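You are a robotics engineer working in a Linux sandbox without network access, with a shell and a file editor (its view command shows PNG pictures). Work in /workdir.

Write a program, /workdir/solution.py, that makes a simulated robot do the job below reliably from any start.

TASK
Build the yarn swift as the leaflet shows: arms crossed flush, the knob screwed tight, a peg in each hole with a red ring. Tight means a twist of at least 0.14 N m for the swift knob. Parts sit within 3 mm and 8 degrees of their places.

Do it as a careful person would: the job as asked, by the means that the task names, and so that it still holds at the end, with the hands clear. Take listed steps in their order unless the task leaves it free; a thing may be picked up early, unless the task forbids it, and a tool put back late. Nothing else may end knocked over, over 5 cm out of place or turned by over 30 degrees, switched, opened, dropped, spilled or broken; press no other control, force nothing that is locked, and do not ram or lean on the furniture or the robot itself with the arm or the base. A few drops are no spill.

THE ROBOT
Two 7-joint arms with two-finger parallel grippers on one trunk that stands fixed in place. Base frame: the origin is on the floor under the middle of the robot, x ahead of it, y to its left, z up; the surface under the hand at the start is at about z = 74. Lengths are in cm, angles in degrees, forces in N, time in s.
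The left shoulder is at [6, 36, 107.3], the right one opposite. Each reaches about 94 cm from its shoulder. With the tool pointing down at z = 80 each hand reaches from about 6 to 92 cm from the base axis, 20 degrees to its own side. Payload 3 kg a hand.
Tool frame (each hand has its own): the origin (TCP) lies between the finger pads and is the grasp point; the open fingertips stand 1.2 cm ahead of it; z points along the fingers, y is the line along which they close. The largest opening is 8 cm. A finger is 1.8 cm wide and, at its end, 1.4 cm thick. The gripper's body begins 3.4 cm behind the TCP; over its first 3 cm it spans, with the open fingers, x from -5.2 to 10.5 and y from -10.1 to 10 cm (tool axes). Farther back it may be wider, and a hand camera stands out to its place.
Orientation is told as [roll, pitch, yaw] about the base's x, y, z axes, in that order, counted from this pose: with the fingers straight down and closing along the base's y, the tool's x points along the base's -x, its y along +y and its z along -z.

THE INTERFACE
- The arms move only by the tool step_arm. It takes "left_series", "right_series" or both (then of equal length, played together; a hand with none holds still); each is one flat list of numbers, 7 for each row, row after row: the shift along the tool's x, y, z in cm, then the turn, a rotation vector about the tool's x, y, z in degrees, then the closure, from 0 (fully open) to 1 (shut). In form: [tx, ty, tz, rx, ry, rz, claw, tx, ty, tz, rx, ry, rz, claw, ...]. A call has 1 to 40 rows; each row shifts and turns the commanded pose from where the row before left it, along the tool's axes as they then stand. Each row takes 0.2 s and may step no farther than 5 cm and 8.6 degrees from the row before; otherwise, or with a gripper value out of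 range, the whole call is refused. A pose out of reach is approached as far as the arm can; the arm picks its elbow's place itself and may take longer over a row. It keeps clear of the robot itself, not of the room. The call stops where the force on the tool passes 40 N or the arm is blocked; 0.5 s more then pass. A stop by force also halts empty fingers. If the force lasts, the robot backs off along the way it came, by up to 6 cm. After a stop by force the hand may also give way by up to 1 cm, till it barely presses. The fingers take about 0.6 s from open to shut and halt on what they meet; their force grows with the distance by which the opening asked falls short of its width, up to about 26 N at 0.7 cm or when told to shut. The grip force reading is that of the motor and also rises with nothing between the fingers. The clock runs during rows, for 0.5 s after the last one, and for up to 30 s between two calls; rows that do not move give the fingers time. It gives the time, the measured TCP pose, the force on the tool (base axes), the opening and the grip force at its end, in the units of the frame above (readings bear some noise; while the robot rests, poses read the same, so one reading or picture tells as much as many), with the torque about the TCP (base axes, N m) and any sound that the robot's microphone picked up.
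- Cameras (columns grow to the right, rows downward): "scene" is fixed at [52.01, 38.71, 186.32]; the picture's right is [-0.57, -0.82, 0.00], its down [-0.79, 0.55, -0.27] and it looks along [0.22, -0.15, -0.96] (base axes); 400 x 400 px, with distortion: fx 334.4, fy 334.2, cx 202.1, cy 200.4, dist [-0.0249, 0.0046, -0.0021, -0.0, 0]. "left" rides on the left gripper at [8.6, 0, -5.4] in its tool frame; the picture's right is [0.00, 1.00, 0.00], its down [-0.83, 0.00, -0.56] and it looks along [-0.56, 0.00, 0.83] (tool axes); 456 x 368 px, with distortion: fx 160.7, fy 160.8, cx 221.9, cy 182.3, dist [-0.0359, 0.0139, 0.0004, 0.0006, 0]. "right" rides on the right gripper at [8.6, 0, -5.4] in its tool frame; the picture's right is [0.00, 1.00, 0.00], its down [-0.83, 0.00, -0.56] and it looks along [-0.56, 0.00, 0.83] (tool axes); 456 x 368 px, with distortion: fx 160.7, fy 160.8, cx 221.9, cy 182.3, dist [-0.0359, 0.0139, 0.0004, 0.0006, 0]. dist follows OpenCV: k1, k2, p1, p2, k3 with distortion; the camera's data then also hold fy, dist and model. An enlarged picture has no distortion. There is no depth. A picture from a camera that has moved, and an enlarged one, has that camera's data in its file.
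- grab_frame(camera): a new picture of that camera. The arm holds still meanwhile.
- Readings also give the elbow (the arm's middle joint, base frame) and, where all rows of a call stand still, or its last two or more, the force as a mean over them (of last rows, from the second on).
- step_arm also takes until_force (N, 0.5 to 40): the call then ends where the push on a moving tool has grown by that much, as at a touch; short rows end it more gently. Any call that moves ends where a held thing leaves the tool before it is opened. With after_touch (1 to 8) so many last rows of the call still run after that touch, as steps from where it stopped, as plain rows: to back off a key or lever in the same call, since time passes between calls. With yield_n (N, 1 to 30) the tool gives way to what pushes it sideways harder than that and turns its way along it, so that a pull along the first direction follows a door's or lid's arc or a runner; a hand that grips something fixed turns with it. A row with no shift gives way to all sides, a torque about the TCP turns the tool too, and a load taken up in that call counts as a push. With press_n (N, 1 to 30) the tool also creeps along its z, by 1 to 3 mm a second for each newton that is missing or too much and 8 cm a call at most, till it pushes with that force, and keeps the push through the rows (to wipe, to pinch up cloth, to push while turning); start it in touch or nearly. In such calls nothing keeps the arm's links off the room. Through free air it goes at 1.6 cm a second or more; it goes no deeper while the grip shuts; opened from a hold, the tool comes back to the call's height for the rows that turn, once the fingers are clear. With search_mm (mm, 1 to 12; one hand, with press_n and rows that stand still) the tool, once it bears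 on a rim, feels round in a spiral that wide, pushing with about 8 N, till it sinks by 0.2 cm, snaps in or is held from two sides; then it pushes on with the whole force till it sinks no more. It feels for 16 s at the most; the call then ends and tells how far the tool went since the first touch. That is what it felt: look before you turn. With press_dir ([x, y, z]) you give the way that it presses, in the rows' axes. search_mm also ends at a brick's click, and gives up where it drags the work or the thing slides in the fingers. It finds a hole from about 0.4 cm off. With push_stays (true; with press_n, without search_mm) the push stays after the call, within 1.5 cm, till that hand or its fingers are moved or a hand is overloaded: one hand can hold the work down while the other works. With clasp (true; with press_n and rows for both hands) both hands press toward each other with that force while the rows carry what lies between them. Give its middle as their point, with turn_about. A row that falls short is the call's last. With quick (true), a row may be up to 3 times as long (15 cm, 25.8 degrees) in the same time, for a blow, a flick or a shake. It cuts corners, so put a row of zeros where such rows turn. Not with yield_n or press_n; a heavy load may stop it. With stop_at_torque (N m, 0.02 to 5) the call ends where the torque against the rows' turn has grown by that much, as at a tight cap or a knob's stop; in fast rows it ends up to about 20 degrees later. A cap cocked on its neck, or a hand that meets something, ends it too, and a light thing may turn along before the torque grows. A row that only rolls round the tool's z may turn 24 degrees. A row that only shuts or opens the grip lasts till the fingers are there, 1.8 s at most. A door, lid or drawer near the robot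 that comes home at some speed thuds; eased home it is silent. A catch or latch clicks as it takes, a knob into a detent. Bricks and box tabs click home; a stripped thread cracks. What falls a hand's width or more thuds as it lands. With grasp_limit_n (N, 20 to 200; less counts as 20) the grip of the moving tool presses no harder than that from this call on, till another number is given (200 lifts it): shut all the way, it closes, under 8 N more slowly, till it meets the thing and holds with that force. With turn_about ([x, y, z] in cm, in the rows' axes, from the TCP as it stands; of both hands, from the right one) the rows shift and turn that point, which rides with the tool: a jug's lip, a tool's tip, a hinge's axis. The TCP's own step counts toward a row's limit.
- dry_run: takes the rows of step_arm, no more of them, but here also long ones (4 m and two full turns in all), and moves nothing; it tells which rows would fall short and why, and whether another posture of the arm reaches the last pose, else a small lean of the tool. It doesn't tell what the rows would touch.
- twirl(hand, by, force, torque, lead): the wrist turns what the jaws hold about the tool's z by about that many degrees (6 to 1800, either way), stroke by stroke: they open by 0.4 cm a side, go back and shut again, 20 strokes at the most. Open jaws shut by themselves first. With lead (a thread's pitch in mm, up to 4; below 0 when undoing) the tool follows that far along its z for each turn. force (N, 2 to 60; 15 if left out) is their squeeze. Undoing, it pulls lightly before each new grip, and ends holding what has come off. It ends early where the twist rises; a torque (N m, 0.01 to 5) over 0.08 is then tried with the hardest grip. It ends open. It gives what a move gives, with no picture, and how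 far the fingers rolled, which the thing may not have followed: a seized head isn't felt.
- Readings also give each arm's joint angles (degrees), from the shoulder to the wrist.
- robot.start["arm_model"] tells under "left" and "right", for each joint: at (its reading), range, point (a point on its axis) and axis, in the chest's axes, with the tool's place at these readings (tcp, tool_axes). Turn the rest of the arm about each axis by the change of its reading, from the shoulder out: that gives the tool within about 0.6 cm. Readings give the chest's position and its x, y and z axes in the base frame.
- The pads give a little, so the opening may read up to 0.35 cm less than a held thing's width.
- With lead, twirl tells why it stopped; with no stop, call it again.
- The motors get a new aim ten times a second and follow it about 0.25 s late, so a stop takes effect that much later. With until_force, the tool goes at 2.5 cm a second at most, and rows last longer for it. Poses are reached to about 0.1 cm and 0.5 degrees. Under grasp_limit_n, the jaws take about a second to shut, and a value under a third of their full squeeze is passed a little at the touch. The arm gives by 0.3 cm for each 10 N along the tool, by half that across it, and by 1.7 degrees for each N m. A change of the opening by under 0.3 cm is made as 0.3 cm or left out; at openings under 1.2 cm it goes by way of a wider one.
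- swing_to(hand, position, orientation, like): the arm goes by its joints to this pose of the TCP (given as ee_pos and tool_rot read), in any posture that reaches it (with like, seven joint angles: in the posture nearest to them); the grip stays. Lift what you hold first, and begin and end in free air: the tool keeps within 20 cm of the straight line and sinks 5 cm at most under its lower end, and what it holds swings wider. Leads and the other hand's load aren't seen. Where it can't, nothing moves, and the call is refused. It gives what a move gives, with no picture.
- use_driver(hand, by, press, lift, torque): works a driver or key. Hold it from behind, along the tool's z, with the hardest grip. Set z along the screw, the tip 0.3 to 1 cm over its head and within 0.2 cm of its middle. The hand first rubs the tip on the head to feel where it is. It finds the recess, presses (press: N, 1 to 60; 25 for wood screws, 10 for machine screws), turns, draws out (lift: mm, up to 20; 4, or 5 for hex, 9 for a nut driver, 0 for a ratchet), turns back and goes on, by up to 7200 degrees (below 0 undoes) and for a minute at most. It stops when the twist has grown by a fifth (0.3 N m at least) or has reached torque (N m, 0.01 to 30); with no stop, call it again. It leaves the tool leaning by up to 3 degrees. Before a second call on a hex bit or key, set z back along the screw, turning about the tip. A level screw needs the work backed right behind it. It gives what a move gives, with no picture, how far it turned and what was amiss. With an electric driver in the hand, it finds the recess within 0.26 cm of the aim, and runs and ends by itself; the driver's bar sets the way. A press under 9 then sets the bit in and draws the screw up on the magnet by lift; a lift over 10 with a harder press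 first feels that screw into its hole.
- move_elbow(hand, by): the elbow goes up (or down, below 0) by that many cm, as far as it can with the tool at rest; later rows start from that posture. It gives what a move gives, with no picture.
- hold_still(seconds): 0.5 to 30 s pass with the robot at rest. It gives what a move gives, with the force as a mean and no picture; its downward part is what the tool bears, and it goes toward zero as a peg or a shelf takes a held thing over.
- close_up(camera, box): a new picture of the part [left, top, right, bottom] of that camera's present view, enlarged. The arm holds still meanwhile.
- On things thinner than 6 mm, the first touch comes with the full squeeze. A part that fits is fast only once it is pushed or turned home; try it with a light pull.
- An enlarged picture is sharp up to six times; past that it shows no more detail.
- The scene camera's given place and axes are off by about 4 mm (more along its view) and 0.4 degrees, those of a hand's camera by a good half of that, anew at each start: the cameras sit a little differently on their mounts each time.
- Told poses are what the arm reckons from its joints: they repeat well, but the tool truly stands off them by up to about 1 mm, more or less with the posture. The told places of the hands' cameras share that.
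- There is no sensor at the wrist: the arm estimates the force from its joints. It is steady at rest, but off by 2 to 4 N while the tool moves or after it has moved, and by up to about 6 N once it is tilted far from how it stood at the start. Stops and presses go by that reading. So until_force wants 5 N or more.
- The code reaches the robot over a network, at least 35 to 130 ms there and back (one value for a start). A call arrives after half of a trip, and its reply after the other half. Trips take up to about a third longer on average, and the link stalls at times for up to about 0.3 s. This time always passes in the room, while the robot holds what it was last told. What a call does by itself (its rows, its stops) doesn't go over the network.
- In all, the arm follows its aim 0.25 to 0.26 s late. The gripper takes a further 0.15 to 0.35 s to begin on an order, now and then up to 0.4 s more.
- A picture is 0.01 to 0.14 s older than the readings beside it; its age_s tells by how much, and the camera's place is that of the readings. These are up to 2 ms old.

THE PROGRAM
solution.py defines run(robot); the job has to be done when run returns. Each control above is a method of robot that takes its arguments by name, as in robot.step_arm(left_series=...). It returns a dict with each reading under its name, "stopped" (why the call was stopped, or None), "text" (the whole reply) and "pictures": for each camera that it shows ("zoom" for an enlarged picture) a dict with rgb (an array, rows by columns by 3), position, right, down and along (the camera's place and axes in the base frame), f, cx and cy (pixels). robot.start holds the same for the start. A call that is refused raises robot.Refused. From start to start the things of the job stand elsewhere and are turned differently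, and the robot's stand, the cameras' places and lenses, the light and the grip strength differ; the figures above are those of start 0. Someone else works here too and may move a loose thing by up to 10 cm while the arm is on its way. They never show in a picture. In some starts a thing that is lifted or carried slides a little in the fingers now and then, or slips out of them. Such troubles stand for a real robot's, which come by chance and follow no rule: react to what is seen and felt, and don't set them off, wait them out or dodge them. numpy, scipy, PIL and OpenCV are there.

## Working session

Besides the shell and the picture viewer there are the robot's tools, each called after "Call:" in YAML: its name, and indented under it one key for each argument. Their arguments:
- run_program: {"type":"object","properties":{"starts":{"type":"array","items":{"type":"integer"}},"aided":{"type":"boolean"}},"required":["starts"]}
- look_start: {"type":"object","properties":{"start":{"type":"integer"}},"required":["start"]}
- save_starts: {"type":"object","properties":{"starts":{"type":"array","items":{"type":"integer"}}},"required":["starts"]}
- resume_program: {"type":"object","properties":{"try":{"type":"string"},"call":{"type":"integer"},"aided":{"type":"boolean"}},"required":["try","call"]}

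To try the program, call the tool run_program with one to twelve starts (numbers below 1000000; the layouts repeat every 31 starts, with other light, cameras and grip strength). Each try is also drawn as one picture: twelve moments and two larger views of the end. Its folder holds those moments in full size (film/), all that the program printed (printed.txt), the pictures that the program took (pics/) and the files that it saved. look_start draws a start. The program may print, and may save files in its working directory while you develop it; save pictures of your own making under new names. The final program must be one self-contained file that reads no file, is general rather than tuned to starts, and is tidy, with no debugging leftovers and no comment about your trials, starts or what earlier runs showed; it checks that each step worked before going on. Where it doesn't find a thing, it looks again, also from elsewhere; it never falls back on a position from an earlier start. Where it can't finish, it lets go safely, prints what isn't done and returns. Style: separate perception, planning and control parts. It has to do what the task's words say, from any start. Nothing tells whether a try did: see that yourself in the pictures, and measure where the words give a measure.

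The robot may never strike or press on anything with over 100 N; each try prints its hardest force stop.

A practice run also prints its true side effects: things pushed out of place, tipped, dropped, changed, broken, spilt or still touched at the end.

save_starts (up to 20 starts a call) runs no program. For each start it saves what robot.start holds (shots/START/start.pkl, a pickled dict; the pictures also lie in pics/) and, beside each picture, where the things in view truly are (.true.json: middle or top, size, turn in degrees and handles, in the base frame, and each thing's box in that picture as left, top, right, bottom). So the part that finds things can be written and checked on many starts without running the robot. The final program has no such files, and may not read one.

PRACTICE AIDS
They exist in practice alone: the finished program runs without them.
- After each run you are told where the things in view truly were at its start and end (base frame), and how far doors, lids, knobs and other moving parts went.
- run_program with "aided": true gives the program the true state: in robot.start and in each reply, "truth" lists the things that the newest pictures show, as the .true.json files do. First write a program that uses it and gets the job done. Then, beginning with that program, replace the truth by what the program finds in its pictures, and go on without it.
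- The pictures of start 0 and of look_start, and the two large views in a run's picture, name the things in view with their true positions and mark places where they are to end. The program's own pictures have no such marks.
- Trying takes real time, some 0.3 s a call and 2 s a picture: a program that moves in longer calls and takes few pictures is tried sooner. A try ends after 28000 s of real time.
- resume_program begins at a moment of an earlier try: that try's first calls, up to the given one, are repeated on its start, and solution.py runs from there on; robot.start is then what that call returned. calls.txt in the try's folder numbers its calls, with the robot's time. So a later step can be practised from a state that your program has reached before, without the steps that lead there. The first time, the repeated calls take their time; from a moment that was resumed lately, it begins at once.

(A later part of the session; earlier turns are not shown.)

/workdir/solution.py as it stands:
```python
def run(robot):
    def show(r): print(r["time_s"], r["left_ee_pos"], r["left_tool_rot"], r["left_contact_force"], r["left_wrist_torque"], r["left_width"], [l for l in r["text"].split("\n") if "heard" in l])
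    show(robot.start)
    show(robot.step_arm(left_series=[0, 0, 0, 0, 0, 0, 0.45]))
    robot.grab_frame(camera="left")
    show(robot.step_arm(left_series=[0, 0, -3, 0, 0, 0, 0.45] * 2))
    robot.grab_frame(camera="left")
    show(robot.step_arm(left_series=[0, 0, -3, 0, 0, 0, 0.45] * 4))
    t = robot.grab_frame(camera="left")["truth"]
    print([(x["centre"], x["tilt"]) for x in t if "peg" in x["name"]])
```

View /tmp/m1.png

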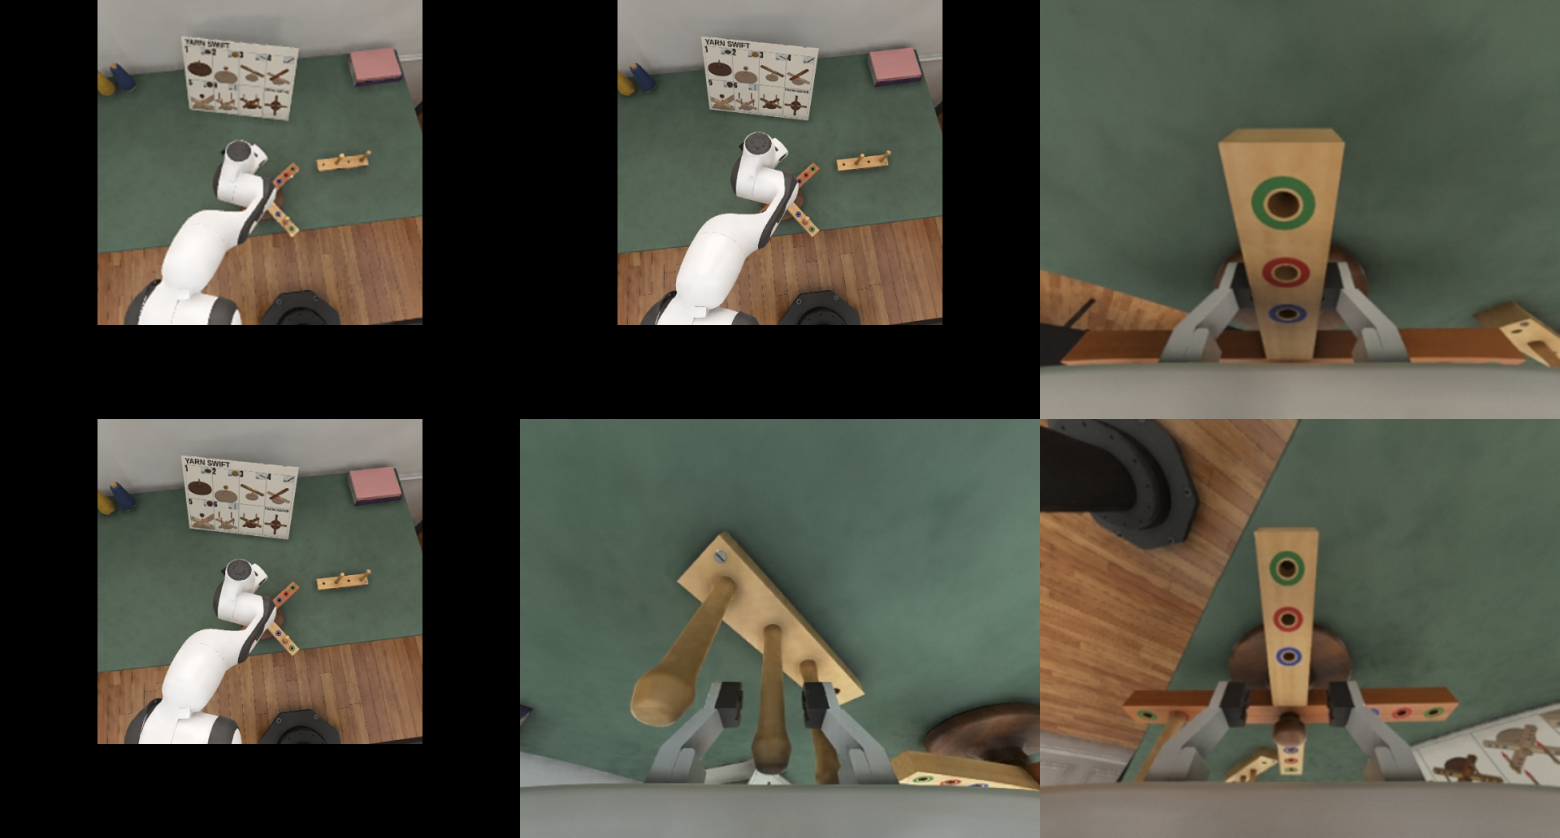

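```bash
cd /workdir && cat src/13_survey.py
```

```text
# =============================================================================
# Perception: finding things on the table
# =============================================================================

LOOK_ALIKE = {"ring": "knob", "knob": "ring", "lower arm": "upper arm", "upper arm": "lower arm"}
CELL = 0.5
GRID = np.stack(np.meshgrid(np.arange(40, 112, CELL), np.arange(-70, 100, CELL), indexing="ij"), -1)


def ramp(values, low, high):
    return np.clip((values - low) / (high - low), 0.0, 1.0)


def kernel(inside, size):
    """A filter that averages over the cells for which inside(x, y) holds."""
    x, y = np.meshgrid(*[np.arange(-size, size + CELL / 2, CELL)] * 2, indexing="ij")
    return inside(x, y).astype(np.float32)


def ring_kernel(inner, outer):
    return kernel(lambda x, y: (np.hypot(x, y) >= inner) & (np.hypot(x, y) <= outer), np.ceil(outer))


def bar_kernels(length, width, yaw):
    """Filters for a bar that lies at this yaw, and for the margin round it."""
    along = heading(yaw)

    def within(x, y, margin):
        return ((np.abs(x * along[0] + y * along[1]) <= length / 2 + margin)
                & (np.abs(y * along[0] - x * along[1]) <= width / 2 + margin))

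    size = np.ceil(length / 2 + 3.5)
    return (kernel(lambda x, y: within(x, y, -0.2), size),
            kernel(lambda x, y: within(x, y, 2.6) & ~within(x, y, 1.0), size))


class Survey:
    """Maps of the table from a few views, and the search for each kind of part in them.

    The table's top is green; wood and brass are warmer, and the leaflet is white.
    """

    def __init__(self, views):
        self.views = views
        self.tints = [self.tint(view) for view in views]
        self.solid = [ramp(t[..., 0], 0.06, 0.14) for t in self.tints]
        self.warm = [s * ramp(t[..., 0] - t[..., 1], 0.12, 0.25) for s, t in zip(self.solid, self.tints)]
        self.known = [np.zeros(s.shape, bool) for s in self.solid]
        self.floor = np.full(GRID.shape[:2], TABLE)
        green = np.nan_to_num(1 - self.plan(self.solid, 0.0)).max(0) > 0.7
        green &= np.nanmin(np.nan_to_num(np.abs(self.plan([t[..., 1] for t in self.tints], 0.0)), nan=1), 0) < 0.1
        green = cv2.morphologyEx(green.astype(np.uint8), cv2.MORPH_OPEN, np.ones((5, 5), np.uint8))
        contours, _ = cv2.findContours(green, cv2.RETR_EXTERNAL, cv2.CHAIN_APPROX_SIMPLE)
        self.top = np.zeros_like(green)
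        if contours:
            cv2.fillConvexPoly(self.top, cv2.convexHull(max(contours, key=cv2.contourArea)), 1)

    @staticmethod
    def tint(view):
        """Redness, blueness and brightness against the table; NaN where the hand is in the way."""
        logs = np.log(cv2.GaussianBlur(view.rgb, (0, 0), 0.7) + 6)
        tint = np.dstack([logs[..., 0] - logs[..., 1], logs[..., 2] - logs[..., 1], logs[..., 1]])
        columns, rows = np.meshgrid(np.arange(0, view.size[0], 4), np.arange(0, view.size[1], 4))
        rays = np.dstack([(np.dstack([columns, rows]) - view.centre) / view.focal, np.ones(rows.shape)])
        clear = view.unscreened(carry(view.camera, 20 * rays)).astype(np.uint8)
        clear = cv2.resize(cv2.erode(clear, np.ones((3, 3), np.uint8)), tuple(int(s) for s in view.size))
        clear[[0, -1]] = clear[:, [0, -1]] = 0
        greenish = (clear > 0) & (tint[..., 0] < -0.05) & (tint[..., 1] < 0.03) & (tint[..., 2] > 3.6)
        if greenish.any():
            tint -= np.median(tint[greenish], 0)
        tint[clear == 0] = np.nan
        return tint

    def read(self, images, points):
        return np.array([view.sample(image, view.project(points)) for view, image in zip(self.views, images)])

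    def plan(self, images, height):
        """Each view's image as it falls on the places at this height over what things can rest on."""
        return self.read(images, np.dstack([GRID, self.floor + height]))

    @staticmethod
    def silhouette(view, spheres):
        mask = np.zeros(view.rgb.shape[:2], np.uint8)
        depths = carry(inverse(view.camera), spheres[:, :3])[:, 2]
        for pixel, radius, depth in zip(view.project(spheres[:, :3]), spheres[:, 3], depths):
            if depth > 3:
                size = view.focal[0] * (radius + 0.35) / depth + 1
                cv2.circle(mask, (int(round(pixel[0])), int(round(pixel[1]))), int(round(size)), 1, -1)
        return mask > 0

    def explain(self, name, pose):
        """Takes a known thing out of the search; on the dark foot, paler things can still be made out."""
        spheres = placed_balls(name, pose)
        if name == "foot":
            self.floor[np.linalg.norm(GRID - pose[:2, 3], axis=-1) < BASE_RADIUS] = TABLE + BASE_TOP
            for view, tint, solid, warm in zip(self.views, self.tints, self.solid, self.warm):
                mask = self.silhouette(view, spheres) & (solid > 0)
                if mask.any():
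                    pale = ramp(tint[mask, 2] - np.percentile(tint[mask, 2], 35), 0.3, 0.55)
                    solid[mask] *= pale
                    warm[mask] *= pale
            spheres = spheres[spheres[:, 2] > TABLE + HUB_TOP]
        for view, known in zip(self.views, self.known):
            known |= self.silhouette(view, spheres)

    def open_images(self, images):
        """The images with NaN wherever a known thing is seen."""
        copies = [image.astype(np.float32) for image in images]
        for image, known in zip(copies, self.known):
            image[known] = np.nan
        return copies

    def evidence(self, images, height):
        """The weighted sum of the views at a height, and the sum of the weights."""
        maps = self.plan(self.open_images(images), height)
        nearness = [np.minimum(1, 1600 / (((GRID - v.eye[:2]) ** 2).sum(-1) + (v.eye[2] - TABLE) ** 2)) ** 2
                    for v in self.views]
        weights = np.isfinite(maps) * np.array(nearness)
        return (np.nan_to_num(maps) * weights).sum(0).astype(np.float32), weights.sum(0).astype(np.float32)

    def contrast(self, inner, outer, body, margin):
        """How much more of the body than of its margin is filled, at each place."""
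        def share(evidence, window, doubt):
            total, weight = (cv2.filter2D(e, -1, window / window.sum()) for e in evidence)
            return total / (weight + doubt)
        return (share(inner, body, 0.04) - share(outer, margin, 0.01)) * self.top

    @staticmethod
    def peaks(score, least, apart, count):
        """The cells of the best places in a map."""
        score, found = score.copy(), []
        while len(found) < count and score.max() > least:
            cell = np.unravel_index(score.argmax(), score.shape)
            found.append(cell)
            score[np.linalg.norm(GRID - GRID[cell], axis=-1) < apart] = 0
        return found

    def discs(self, radius, height, least, count):
        score = self.contrast(self.evidence(self.warm, height), self.evidence(self.solid, height),
                              ring_kernel(0, 0.85 * radius), ring_kernel(radius + 1.0, radius + 2.2))
        return [level((*GRID[cell], self.floor[cell])) for cell in self.peaks(score, least, 2 * radius, count)]

    def bars(self, length, width, heights, least, count):
        """Poses of long things; the first of the heights is that of one that lies flat."""
        yaws = np.arange(0, 180, 4 if length > 20 else 10)
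        windows = [bar_kernels(length, width, yaw) for yaw in yaws]
        maps = [(self.evidence(self.warm, height), self.evidence(self.solid, height)) for height in heights]
        scores = np.array([[self.contrast(*pair, *window) for window in windows] for pair in maps])
        best, found = scores.max((0, 1)), []
        for _ in range(count):
            for cell in self.peaks(best, least, 1, 1):
                layer, index = np.unravel_index(scores[(..., *cell)].argmax(), scores.shape[:2])
                pose = level((*GRID[cell], self.floor[cell] + heights[layer] - heights[0]), yaws[index])
                found.append(pose)
                local = np.abs((GRID - GRID[cell]) @ pose[:2, :2])
                best[(local[..., 0] < length) & (local[..., 1] < max(width, 2.5))] = 0
        return found

    def likeness(self, name, pose):
        """Above 0 where the colour at a place is that of the part rather than that of its look-alike."""
        points = [(x, 0, ARM_HEIGHT) for x in (-6, -5, -4, 4, 5, 6)] if name in ARMS else circle(0.9, UP, 1.0)[0]
        values = self.read(self.open_images(self.tints), carry(pose, points)).reshape(-1, 3)
        values = values[values[:, 0] > 0.1]
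        red, blue, bright = np.median(values, 0) if len(values) else np.zeros(3)
        ruddy = red - bright - 0.15 + (0 if name in ARMS else blue)
        return ruddy if name in ("upper arm", "knob") else -ruddy

    def hints(self, name, missing):
        """Places where a part may be, the likeliest first."""
        if name == "foot":
            return self.discs(BASE_RADIUS, 1.5, 0.45, 1)
        if name == "rack":
            return self.bars(20.0, 4.4, (1.3,), 0.4, 1)
        if name in PEGS:
            return self.bars(PEG_LENGTH, 1.5, (0.85,), 0.25, 3)
        if name in ARMS:
            spots = self.bars(ARM_LENGTH, ARM_WIDTH, (1.2, 3.5), 0.35, 2)
        else:
            spots = self.discs(1.6, 1.1, 0.25, 3)
        if LOOK_ALIKE[name] not in missing:
            return spots
        rivals = sorted(spots[:2], key=lambda pose: -self.likeness(name, pose))
        return [pose for pose in rivals[:1] if len(rivals) == 2 or self.likeness(name, pose) > 0]

    def refine(self, name, hint):
        """Fits the outline of a part that stands on the table, in the two views that are nearest to it."""
        pose = level((*hint[:2, 3], TABLE), yaw_of(hint))
        views = sorted((v for v in self.views if v.sees(pose[None, :3, 3] + UP)[0]),
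                       key=lambda v: gap(v.eye, pose[:3, 3]))
        long = name in ARMS + ("rack",)
        for spread in ((1.2 + 0.8 * long, 1.0, 0, 0, 0, 4 * long), (0.5, 0.4, 0, 0, 0, 1.5 * long)):
            pose = fit_outline(views[:2], part_of(name).shape, pose, spread).pose
        return pose

    def peg_stands(self, pose):
        """Whether a peg stands at this place."""
        shaft = carry(pose, [(0, 0, z) for z in np.arange(4.0, 10.5, 0.5)])
        wide = [cv2.dilate(np.nan_to_num(w), np.ones((3, 3), np.uint8)) + 0 * w for w in self.warm]
        values = self.read(self.open_images(wide), shaft)
        return np.isfinite(values).any() and np.nanmean(values) > 0.7

    def find_backdrop(self):
        """Balls that cover the leaflet, which stands at the back and leans away."""
        pale = [s - w for s, w in zip(self.solid, self.warm)]
        maps = self.plan(self.solid, 0.0)
        covered = (np.nan_to_num(maps, nan=1).min(0) > 0.5) & (np.nan_to_num(self.plan(pale, 0.0)).max(0) > 0.5)
        covered = cv2.morphologyEx(covered.astype(np.uint8), cv2.MORPH_CLOSE, np.ones((3, 3), np.uint8))
        contours, _ = cv2.findContours(covered & self.top, cv2.RETR_EXTERNAL, cv2.CHAIN_APPROX_SIMPLE)
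        covered[:] = 0
        for contour in contours:
            if cv2.contourArea(contour) * CELL ** 2 > 40:
                cv2.fillConvexPoly(covered, cv2.convexHull(contour), 1)
        spheres = [np.zeros((0, 4))]
        for column in np.flatnonzero(covered.any(0))[::3]:
            x, y = GRID[covered[:, column].argmax(), column]
            rise = np.arange(0, 28, 1.8)
            spheres.append(np.c_[x + 1.2 + rise * 0.35, np.full(len(rise), y), TABLE + rise, np.full(len(rise), 1.4)])
        return np.vstack(spheres)
```

```bash
cd /workdir && wc -l src/* && cat build.sh && cat src/00_base.py
```

```text
   117 src/00_base.py
   258 src/11_fit.py
   124 src/12_parts.py
   220 src/13_survey.py
   237 src/14_observer.py
   695 src/20_plan.py
   153 src/30_control.py
   577 src/40_job.py
  2381 total
#!/bin/bash
# usage: build.sh [final] | build.sh [STATEFILE|-] [HOOKFILE]
cd /workdir; cat src/[0-9]*.py > solution.py
if [ "$1" != final ]; then
  cat debug.py >> solution.py
  [ -f "$1" ] && echo "_STATE = \"$(base64 -w0 $1)\"" >> solution.py
  [ -f "$2" ] && cat $2 >> solution.py
fi
python3 -m py_compile solution.py && wc -l solution.py
"""Builds the yarn swift: ring, lower arm, upper arm, knob, then four pegs.

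The file has four parts: geometry, perception, planning and control, with the
job itself at the end.  Lengths are in cm, angles in degrees, forces in N.
"""
import copy
import functools
import itertools
from collections import namedtuple

import cv2
import numpy as np
from scipy.optimize import least_squares
from scipy.spatial.transform import Rotation


class Setback(Exception):
    """Something didn't go as planned; the job looks again and goes on from there."""


class Slip(Setback):
    """A part has left the fingers."""

    def __init__(self, name, pose):
        super().__init__(f"the {name} slipped out of the fingers")
        self.name, self.pose = name, pose


# =============================================================================
# Geometry
# =============================================================================

HANDS = ("left", "right")
TOOL_DOWN = np.diag([-1.0, 1.0, -1.0])
UP = np.array([0.0, 0.0, 1.0])


def frame(position=(0, 0, 0), rotation=np.eye(3)):
    """A rigid placement as a 4 x 4 matrix."""
    result = np.eye(4)
    result[:3, :3] = rotation
    result[:3, 3] = position
    return result


def turn(x=0.0, y=0.0, z=0.0):
    """The rotation by these angles about the x, then the y, then the z axis."""
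    return Rotation.from_euler("xyz", [x, y, z], degrees=True).as_matrix()


def nudge(change):
    """The placement for a shift and a rotation vector, six numbers in all."""
    return frame(change[:3], Rotation.from_rotvec(np.radians(change[3:])).as_matrix())


def rigid(pose):
    """The pose, rid of the rounding errors that would make it stretch or shear."""
    return frame(pose[:3, 3], Rotation.from_matrix(pose[:3, :3]).as_matrix())


def inverse(pose):
    return frame(-pose[:3, :3].T @ pose[:3, 3], pose[:3, :3].T)


def carry(pose, points):
    """Points given in the frame of `pose`, in the frame that holds `pose`."""
    return np.asarray(points, float) @ pose[:3, :3].T + pose[:3, 3]


def shifted(pose, shift):
    return frame(pose[:3, 3] + shift, pose[:3, :3])


def level(position=(0, 0, 0), yaw=0.0):
    return frame(position, turn(z=yaw))


def orbit(centre, angle):
    """The motion that turns things about the vertical through `centre`."""
    return level(centre, angle) @ frame(-np.asarray(centre))


def tool_pose(position, yaw, tilt=0.0):
    """A hand that points down; with a tilt above 0 its fingers lean along the yaw."""
    return frame(position, turn(0.0, -tilt, yaw) @ TOOL_DOWN)


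def heading(yaw):
    return np.array([np.cos(np.radians(yaw)), np.sin(np.radians(yaw)), 0.0])


def azimuth(vector):
    return np.degrees(np.arctan2(vector[1], vector[0]))


def yaw_of(pose):
    """The turn about the vertical, for parts and for hands that point down."""
    return azimuth(pose[:3, 1]) - 90.0


def lean_of(pose):
    """The angle between a part's z axis and the vertical."""
    return np.degrees(np.arccos(np.clip(pose[2, 2], -1.0, 1.0)))


def flattened(pose):
    """The pose without its height and its lean."""
    return level((*pose[:2, 3], 0.0), yaw_of(pose))


def wrapped(angle, period=360.0):
    return (angle + period / 2) % period - period / 2


def gap(a, b):
    """The level distance between two points."""
    return float(np.hypot(a[0] - b[0], a[1] - b[1]))
```

```bash
cd /workdir && cat src/30_control.py
```

```text
# =============================================================================
# Control: one hand with its arm and its camera
# =============================================================================

def camera_pose(picture):
    axes = np.stack([picture["right"], picture["down"], picture["along"]], -1)
    return rigid(frame(picture["position"], axes))


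class Hand:
    """Moves one arm, works its fingers and takes pictures with its camera."""

    def __init__(self, robot, name):
        self.robot, self.name = robot, name
        self.reading = robot.start
        self.closure = 0.0
        self.load, self.held, self.origin = None, None, None
        self.told_mount = inverse(self.pose) @ camera_pose(robot.start["pictures"][name])
        self.mount = self.told_mount
        self.calibrated = False

    def read(self, key):
        return self.reading[f"{self.name}_{key}"]

    @property
    def pose(self):
        return frame(self.read("ee_pos"), turn(*self.read("tool_rot")) @ TOOL_DOWN)

    @property
    def width(self):
        return self.read("width")

    @property
    def twist(self):
        return self.read("wrist_torque")[2]

    @property
    def swivel(self):
        """How far the upper arm has turned about itself; with many moves it drifts toward the joint's limit."""
        return abs(self.read("joint angles")[2])

    @property
    def load_pose(self):
        return self.pose @ self.held

    @property
    def grip(self):
        """Where the tool stands in the frame of its load."""
        return inverse(self.held)

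    # ---- moving ----

    def send(self, steps, **options):
        """Plays rows of six numbers with the present closure, and tells why they stopped."""
        series = [float(value) for step in steps for value in (*step, self.closure)]
        self.reading = self.robot.step_arm(**{f"{self.name}_series": series}, **options)
        stopped = self.reading["stopped"]
        if self.load and (self.width < hold_of(self.load).width - 0.6 or "left the tool" in (stopped or "")):
            slip, self.load = Slip(self.load, self.load_pose), None
            raise slip
        return stopped

    def follow(self, poses, **options):
        steps = []
        for before, after in zip([self.pose] + poses, poses):
            change = inverse(before) @ after
            steps.append(np.r_[change[:3, 3], Rotation.from_matrix(change[:3, :3]).as_rotvec(degrees=True)])
        for first in range(0, len(steps), 40):
            stopped = self.send(steps[first:first + 40], **options)
            if stopped:
                return stopped
        return None

    def glide(self, goal):
        """Goes straight to a pose through free air."""
        step, swing = (3.0, 6.5) if self.load else (4.6, 8.2)
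        stopped = self.follow(glide_path(self.name, self.pose, goal, step, swing))
        if stopped or not self.is_at(goal, 1.5, 6):
            raise Setback(f"the {self.name} hand didn't get to its place ({stopped})")

    def is_at(self, goal, distance, angle):
        error = inverse(self.pose) @ goal
        return (np.linalg.norm(error[:3, 3]) < distance
                and np.degrees(Rotation.from_matrix(error[:3, :3]).magnitude()) < angle)

    def aligned(self, goal):
        """The present pose, shifted so that the load, or else the TCP, comes to where it would be at the goal."""
        tip = self.held[:3, 3] if self.load else np.zeros(3)
        return shifted(self.pose, carry(goal, tip) - carry(self.pose, tip))

    def settle(self, goal):
        """Goes exactly to a pose.  The arm leaves out very small orders, so it comes from a little above."""
        above = shifted(goal, 0.35 * UP)
        if not self.is_at(above, 0.15, 1.0):
            self.glide(above)
        self.glide(self.aligned(goal))

    def probe(self, goal, force=7.0, step=0.4):
        """Goes slowly toward a pose, without turning; True if it met something on the way."""
        return bool(self.follow(glide_path(self.name, self.pose, self.aligned(goal), step, 3.0), until_force=force))

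    def roll(self, angle, advance=0.0, rate=20, **options):
        """Turns the tool about its own axis, clockwise as seen from above, by `rate` degrees a row."""
        count = int(np.ceil(abs(angle) / rate)) or 1
        if self.send([np.array([0, 0, advance, 0, 0, angle]) / count] * count, **options):
            raise Setback(f"the {self.name} hand was stopped while it turned")

    def wiggle(self, radius):
        """Goes once round a small level circle under a light push down."""
        start = self.pose
        self.follow([shifted(start, radius * heading(angle)) for angle in range(0, 391, 30)] + [start],
                    press_n=3, press_dir=[float(value) for value in -start[2, :3]])

    def square_up(self):
        """Brings the elbow back to the top, with the tool where it is."""
        position = self.read("ee_pos")
        self.reading = self.robot.swing_to(hand=self.name, position=position, orientation=self.read("tool_rot"),
                                           like=[float(bearing(self.name, position)), 12, 0, 110, 0, 58, 0])

    def rise(self, height):
        self.glide(shifted(self.pose, height * UP))

    def rest(self):
        self.reading = self.robot.hold_still(seconds=0.5)

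    def open(self, opening):
        self.load, self.closure = None, 1 - opening / 8
        self.send([np.zeros(6)])

    def close(self):
        self.closure = 1.0
        self.send([np.zeros(6)])

    # ---- looking ----

    def view(self, picture):
        tool = camera_pose(picture) @ inverse(self.told_mount)
        return View(picture, tool @ self.mount, tool, [(tool, hand_screens(self.width))])

    def look(self):
        self.rest()
        return self.view(self.robot.grab_frame(camera=self.name)["pictures"][self.name])

    def look_closer(self, wide, points):
        """An enlarged picture of the part of the wide view that holds these points."""
        pixels = np.clip(wide.project(points), 0, wide.size)
        low, high = pixels.min(0), pixels.max(0)
        half = wide.size * np.clip(((high - low + 10) / wide.size).max(), 1 / 6, 1) / 2
        middle = np.clip((low + high) / 2, half, wide.size - half)
        reply = self.robot.close_up(camera=self.name, box=[float(v) for v in (*(middle - half), *(middle + half))])
        return self.view(reply["pictures"]["zoom"])
```

```bash
cd /workdir && cat src/40_job.py | head -300
```

```text
# =============================================================================
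# Control: the job, step by step
# =============================================================================

PARKING = {"left": tool_pose((56, 70, 102), 34), "right": tool_pose((60, -58, 102), -22)}
SURVEY_STOPS = (("left", 54), ("right", -2), ("right", -28), ("left", 26))
SURVEY_ROUNDS = ((62, 103, 0, 8), (56, 98, 35, 20), (66, 101, -35, 0))  # x, z, yaw, tilt
# The wrist's turn, and where the tool stands from the thing that it shows to its camera: ahead, left, up.
CALIBRATION_STOPS = ((110, -3, 7, 20), (55, 3, -7, 24), (0, -2, 0, 15), (-55, -3, -7, 20), (-110, 3, 7, 24),
                     (-40, 2, 0, 15))
# Where a peg is tried, from where a hole of the rack seems to be: along and across the camera's view.
PECKS = ((0, 0), (0.2, 0), (-0.2, 0), (0, 0.18), (0, -0.18), (0.4, 0), (-0.4, 0),
         (0.25, 0.18), (-0.25, -0.18), (0.25, -0.18), (-0.25, 0.18))
# The same for a hole of the cross: outward along its arm, and across it.
AIMS = ((0.02, 0), (0.04, 0.12), (0.04, -0.12), (0.09, 0), (-0.04, 0))
PITCH, STROKE = 0.15, 284
TIGHT, TIGHTENING_PUSH = 0.18, 6
PATIENCE = 14


class Job:
    """Builds the swift; after any setback it looks round again and takes up the step that is due."""

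    def __init__(self, robot):
        self.robot = robot
        self.hands = {name: Hand(robot, name) for name in HANDS}
        self.world = World()
        self.planner = Planner(self.world)
        self.observer = Observer(self.world)
        self.tight = False
        self.in_doubt = True

    def run(self):
        record, stalls, done = 0, 0, False
        while not done and stalls < PATIENCE:
            done = self.attempt(self.advance)
            progress = len(self.world.mounted) + self.tight
            record, stalls = max(record, progress), 0 if progress > record else stalls + 1
        for hand in self.hands.values():
            for action in (self.put_back, self.let_go, self.park):
                self.attempt(functools.partial(action, hand))
        undone = [f"the {name} isn't mounted" for name in SEAT if name not in self.world.mounted]
        undone += ["the knob isn't tight"] * (not self.tight)
        undone += [f"{name} isn't in a red hole" for name in PEGS if name not in self.world.mounted]
        print("Not done: " + "; ".join(undone) if undone else "The swift is built.")

    def attempt(self, action):
        try:
            return action()
        except (Setback, self.robot.Refused) as setback:
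            print("setback:", setback)
            if isinstance(setback, Slip):
                self.world.lost[setback.name] = setback.pose
            self.in_doubt = True
            return False

    def advance(self):
        """Does the step that is due; True once the swift is seen to be complete."""
        world = self.world
        if self.in_doubt:
            for hand in self.hands.values():
                self.put_back(hand)
            self.look_around()
            self.in_doubt = False
        if "foot" not in world.poses or "rack" not in world.poses:
            raise Setback("the foot and the rack have to be found first")
        to_spot = (Planner.pick_for_spot, self.set_aside)
        tipped = [name for name, pose in world.poses.items() if is_tipped(name, pose)]
        due = [name for name in SEAT if name not in world.mounted]
        if tipped:
            self.handle(tipped[0], [(Planner.pick_for_rack, self.rack_peg)] * (tipped[0] in PEGS) + [to_spot])
        elif "lower arm" in due and self.make_room():
            pass
        elif due:
            self.handle(due[0], [(Planner.pick_for_seat, self.thread_on), to_spot])
        elif not self.tight:
            self.screw_down()
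        elif world.empty_holes():
            pegs = sorted(world.loose(PEGS), key=lambda name: cost_of(self.planner.pick(name)))
            self.handle((pegs + world.missing())[0], [(Planner.pick_for_hole, self.plant)])
        else:
            self.inspect()
            return self.tight and not world.empty_holes()
        return False

    def handle(self, name, ways):
        """Deals with a part in the first of the ways that is open, or else makes way to it.

        Each way is a pair: the planner's method that finds a grasp, and what is then done with the load.
        """
        if name not in self.world.poses:
            raise Setback(f"the {name} hasn't been found")
        for purpose, deliver in ways:
            slide = self.planner.spin_for(name, purpose)
            if slide:
                return self.slide(slide)
            if purpose(self.planner, name):
                return deliver(self.fetch(name, purpose))
        slide = self.planner.slide_for(name, Planner.pick_plainly if deliver == self.set_aside else purpose)
        return self.slide(slide) if slide else self.rake_out(name)

    def make_room(self):
        """Deals with one thing that isn't well placed for building; False if all are."""
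        world, planner = self.world, self.planner
        site = world.axis if world.mounted else planner.site()
        small = world.loose(("ring", "knob"))
        if site is None:
            awkward = sorted(world.loose(ARMS), key=lambda name: gap(world.poses[name][:3, 3], world.axis))
        elif gap(site, world.axis) > 1:
            awkward = [name for name in small if gap(world.poses[name][:3, 3], site) < 11.5] + ["foot"]
        else:
            awkward = [name for name in small if not planner.mountable(name)]
        if awkward[:1] == ["foot"]:
            self.handle("foot", [(Planner.pick_for_site, lambda hand: self.set_down(hand, site))])
        elif awkward:
            self.handle(awkward[0], [(Planner.pick_for_spot, self.set_aside)])
        return bool(awkward)

    # ---- getting about ----

    def travel(self, hand, goal):
        load = hand.load and (hand.load, hand.held)
        route = self.planner.route(hand.name, hand.pose, goal, hand.width, load)
        if route is None:
            raise Setback(f"the {hand.name} hand has no clear way")
        for pose in route:
            if not hand.is_at(pose, 0.3, 1):
                hand.glide(pose)

    def park(self, hand):
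        if not hand.is_at(PARKING[hand.name], 2, 10):
            self.travel(hand, PARKING[hand.name])
        if hand.swivel > 20:
            hand.square_up()

    def ready(self, name):
        """The hand of this name, with the other one out of its way and its camera calibrated."""
        hand = self.hands[name]
        for other in self.hands.values():
            if other is not hand or hand.swivel > 55:
                self.park(other)
        if not hand.calibrated and ("foot" in self.world.poses or "rack" in self.world.poses):
            self.calibrate(hand)
        return hand

    # ---- looking ----

    def look(self, hand):
        wide = hand.look()
        self.observer.watch(wide)
        return wide

    def survey_rounds(self):
        """Sets of views: first round the places where things were lost, then of the whole table."""
        for name, pose in list(self.world.lost.items()):
            if name in self.world.lost and name != "foot":
                position = np.r_[middle_of(name, pose)[:2], TABLE]
                yield [wide for _, wide in self.views_of(position, 21, 3)]
        for x, z, yaw, tilt in SURVEY_ROUNDS:
            views = []
            for hand in self.hands.values() if self.world.poses else ():
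                self.park(hand)
            for name, y in SURVEY_STOPS:
                self.travel(self.hands[name], tool_pose((x, y, z), yaw, tilt))
                views.append(self.hands[name].look())
            yield views

    def look_around(self):
        """Surveys the table, again from elsewhere while anything is missing."""
        world, inspected = self.world, False
        for views in filter(None, self.survey_rounds()):
            survey = self.observer.start_survey(views)
            if "lower arm" in world.mounted and "foot" in world.poses and not inspected:
                self.inspect()
                inspected = True
            self.observer.take_stock(survey, self.examine)
            if not world.missing():
                return
        print("not found:", ", ".join(world.missing()))

    def views_of(self, position, height, count):
        """Takes the nearest hand round a position, and yields it with its view at each stop."""
        hand = self.ready(nearest_hand(position))
        for pose in self.planner.viewpoints(hand.name, hand.mount, position, height, count):
            self.travel(hand, pose)
            yield hand, hand.look()

    def examine(self, name, hint):
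        """Looks closely at a place where a lost part may be."""
        size = 17 if name in ARMS else 7.5 if name in PEGS else 3.5
        region, views = carry(hint, corners(box(size, min(size, 3.5), 0, 2.5), 0)), []
        for hand, wide in self.views_of(hint[:3, 3], 16 if name in ARMS else 11, 3):
            views.append(hand.look_closer(wide, region))
        if views:
            self.observer.identify(hand, name, hint, views)

    def calibrate(self, hand):
        """Shows the hand's camera the foot or the rack from several sides."""
        poses = self.world.poses
        name = min((name for name in ("foot", "rack") if name in poses),
                   key=lambda name: gap(poses[name][:3, 3], SHOULDERS[hand.name]))
        centre, spheres, pairs = poses[name][:3, 3], self.world.spheres(), []
        for turned, ahead, left, up in CALIBRATION_STOPS:
            yaw = wrist_yaw(hand.name, centre, turned)
            position = within_reach(hand.name, carry(level(centre, yaw), (ahead, left, up)), 72)
            pose = tool_pose(position, wrist_yaw(hand.name, position, turned))
            while clearance([pose], hand_boxes(8), spheres) < 3:
                pose = shifted(pose, 2 * UP)
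            self.travel(hand, pose)
            wide = self.look(hand)
            pairs.append([wide, hand.look_closer(wide, placed_balls(name, poses[name])[:, :3])])
        self.observer.calibrate(hand, name, pairs)

    def inspect(self, name=None):
        """Looks at the swift, to see how the cross stands, whether the knob is down and where pegs are."""
        world, observer = self.world, self.observer
        hand = self.ready(name or nearest_hand(world.axis))
        toward = bearing(hand.name, world.axis)
        self.travel(hand, tool_pose(within_reach(hand.name, world.axis - 5 * heading(toward) + 28 * UP, 72), toward))
        wide = hand.look()
        observer.read_cross(hand, wide)
        if not self.tight:
            return
        planted = [name for name in PEGS if name in world.mounted]
        for name in planted:
            world.forget(name)
        names = planted + [name for name in PEGS if name not in planted]
        for hole in world.empty_holes():
            observer.read_hole(hand, wide, hole, names)
        for hole in world.empty_holes():
            if any(name in world.lost for name in planted):
                for hand, wide in self.views_of(hole.position, 14, 1):
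                    observer.read_hole(hand, wide, hole, names)
        if any(name in world.lost for name in planted) and not self.in_doubt:
            raise Setback("a peg has left its hole")

    # ---- taking and leaving ----

    def reach_for(self, name, purpose):
        """Brings open fingers round a part, by the grasp that `purpose` plans."""
        def planned(hands):
            grasp = purpose(self.planner, name, hands)
            if grasp is None:
                raise Setback(f"no hand can take the {name}")
            return grasp, shifted(grasp.pose @ grasp.grip, LOOK_HEIGHT * UP)

        hand = self.ready(planned(HANDS)[0].hand)
        grasp, above = planned([hand.name])
        for _ in range(3):
            hand.open(grasp.opening)
            self.travel(hand, above)
            wide = self.look(hand)
            self.observer.pinpoint(hand, wide, name, 1.2)
            if name in ARMS:
                self.observer.read_rings(wide, name)
            grasp, above = planned([hand.name])
            if hand.is_at(above, 2, 20):
                break
        hand.open(grasp.opening)
        self.travel(hand, above)
        hand.settle(above)
        goal, before = grasp.pose @ grasp.grip, middle_of(name, self.world.poses[name])
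        if hand.probe(goal, step=0.5) and hand.pose[2, 3] > goal[2, 3] + 0.25:
            self.world.forget(name)
            raise Setback(f"the fingers met something on the way to the {name}")
        pose = self.observer.pinpoint(hand, hand.look(), name, 0.4)
        hand.settle(shifted(goal, (middle_of(name, pose) - before) * [1, 1, 0]))
        return hand, grasp

    def clasp(self, hand, name):
        hand.close()
        if abs(hand.width - hold_of(name).width + 0.05) > 0.35:
            self.world.forget(name)
            raise Setback(f"the fingers didn't close on the {name}")

    def fetch(self, name, purpose):
        """Picks a part up, and returns the hand that holds it."""
        hand, grasp = self.reach_for(name, purpose)
        self.clasp(hand, name)
        hand.load, hand.origin = name, self.world.take(name)
        offset = carry(inverse(hand.pose), hand.origin[:3, 3]) * [1, 0, 1]
        hand.held = frame(offset, grasp.grip[:3, :3].T)
        hand.follow(glide_path(hand.name, hand.pose, shifted(hand.pose, 2.5 * UP), 0.7, 3))
        return hand

    def release(self, hand, pose):
        """Lets go of the load at the pose where it stands, and rises to look at it."""
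        self.world.move(hand.load, pose)
        return self.withdraw(hand, hand.load)

    @staticmethod
    def withdraw(hand, name):
        hand.open(hold_of(name).openings[-1])
        hand.rise(LOOK_HEIGHT)
        return hand.look()

    def set_down(self, hand, position):
        _, pose = self.planner.place(hand.load, hand.name, hand.grip, position)
```

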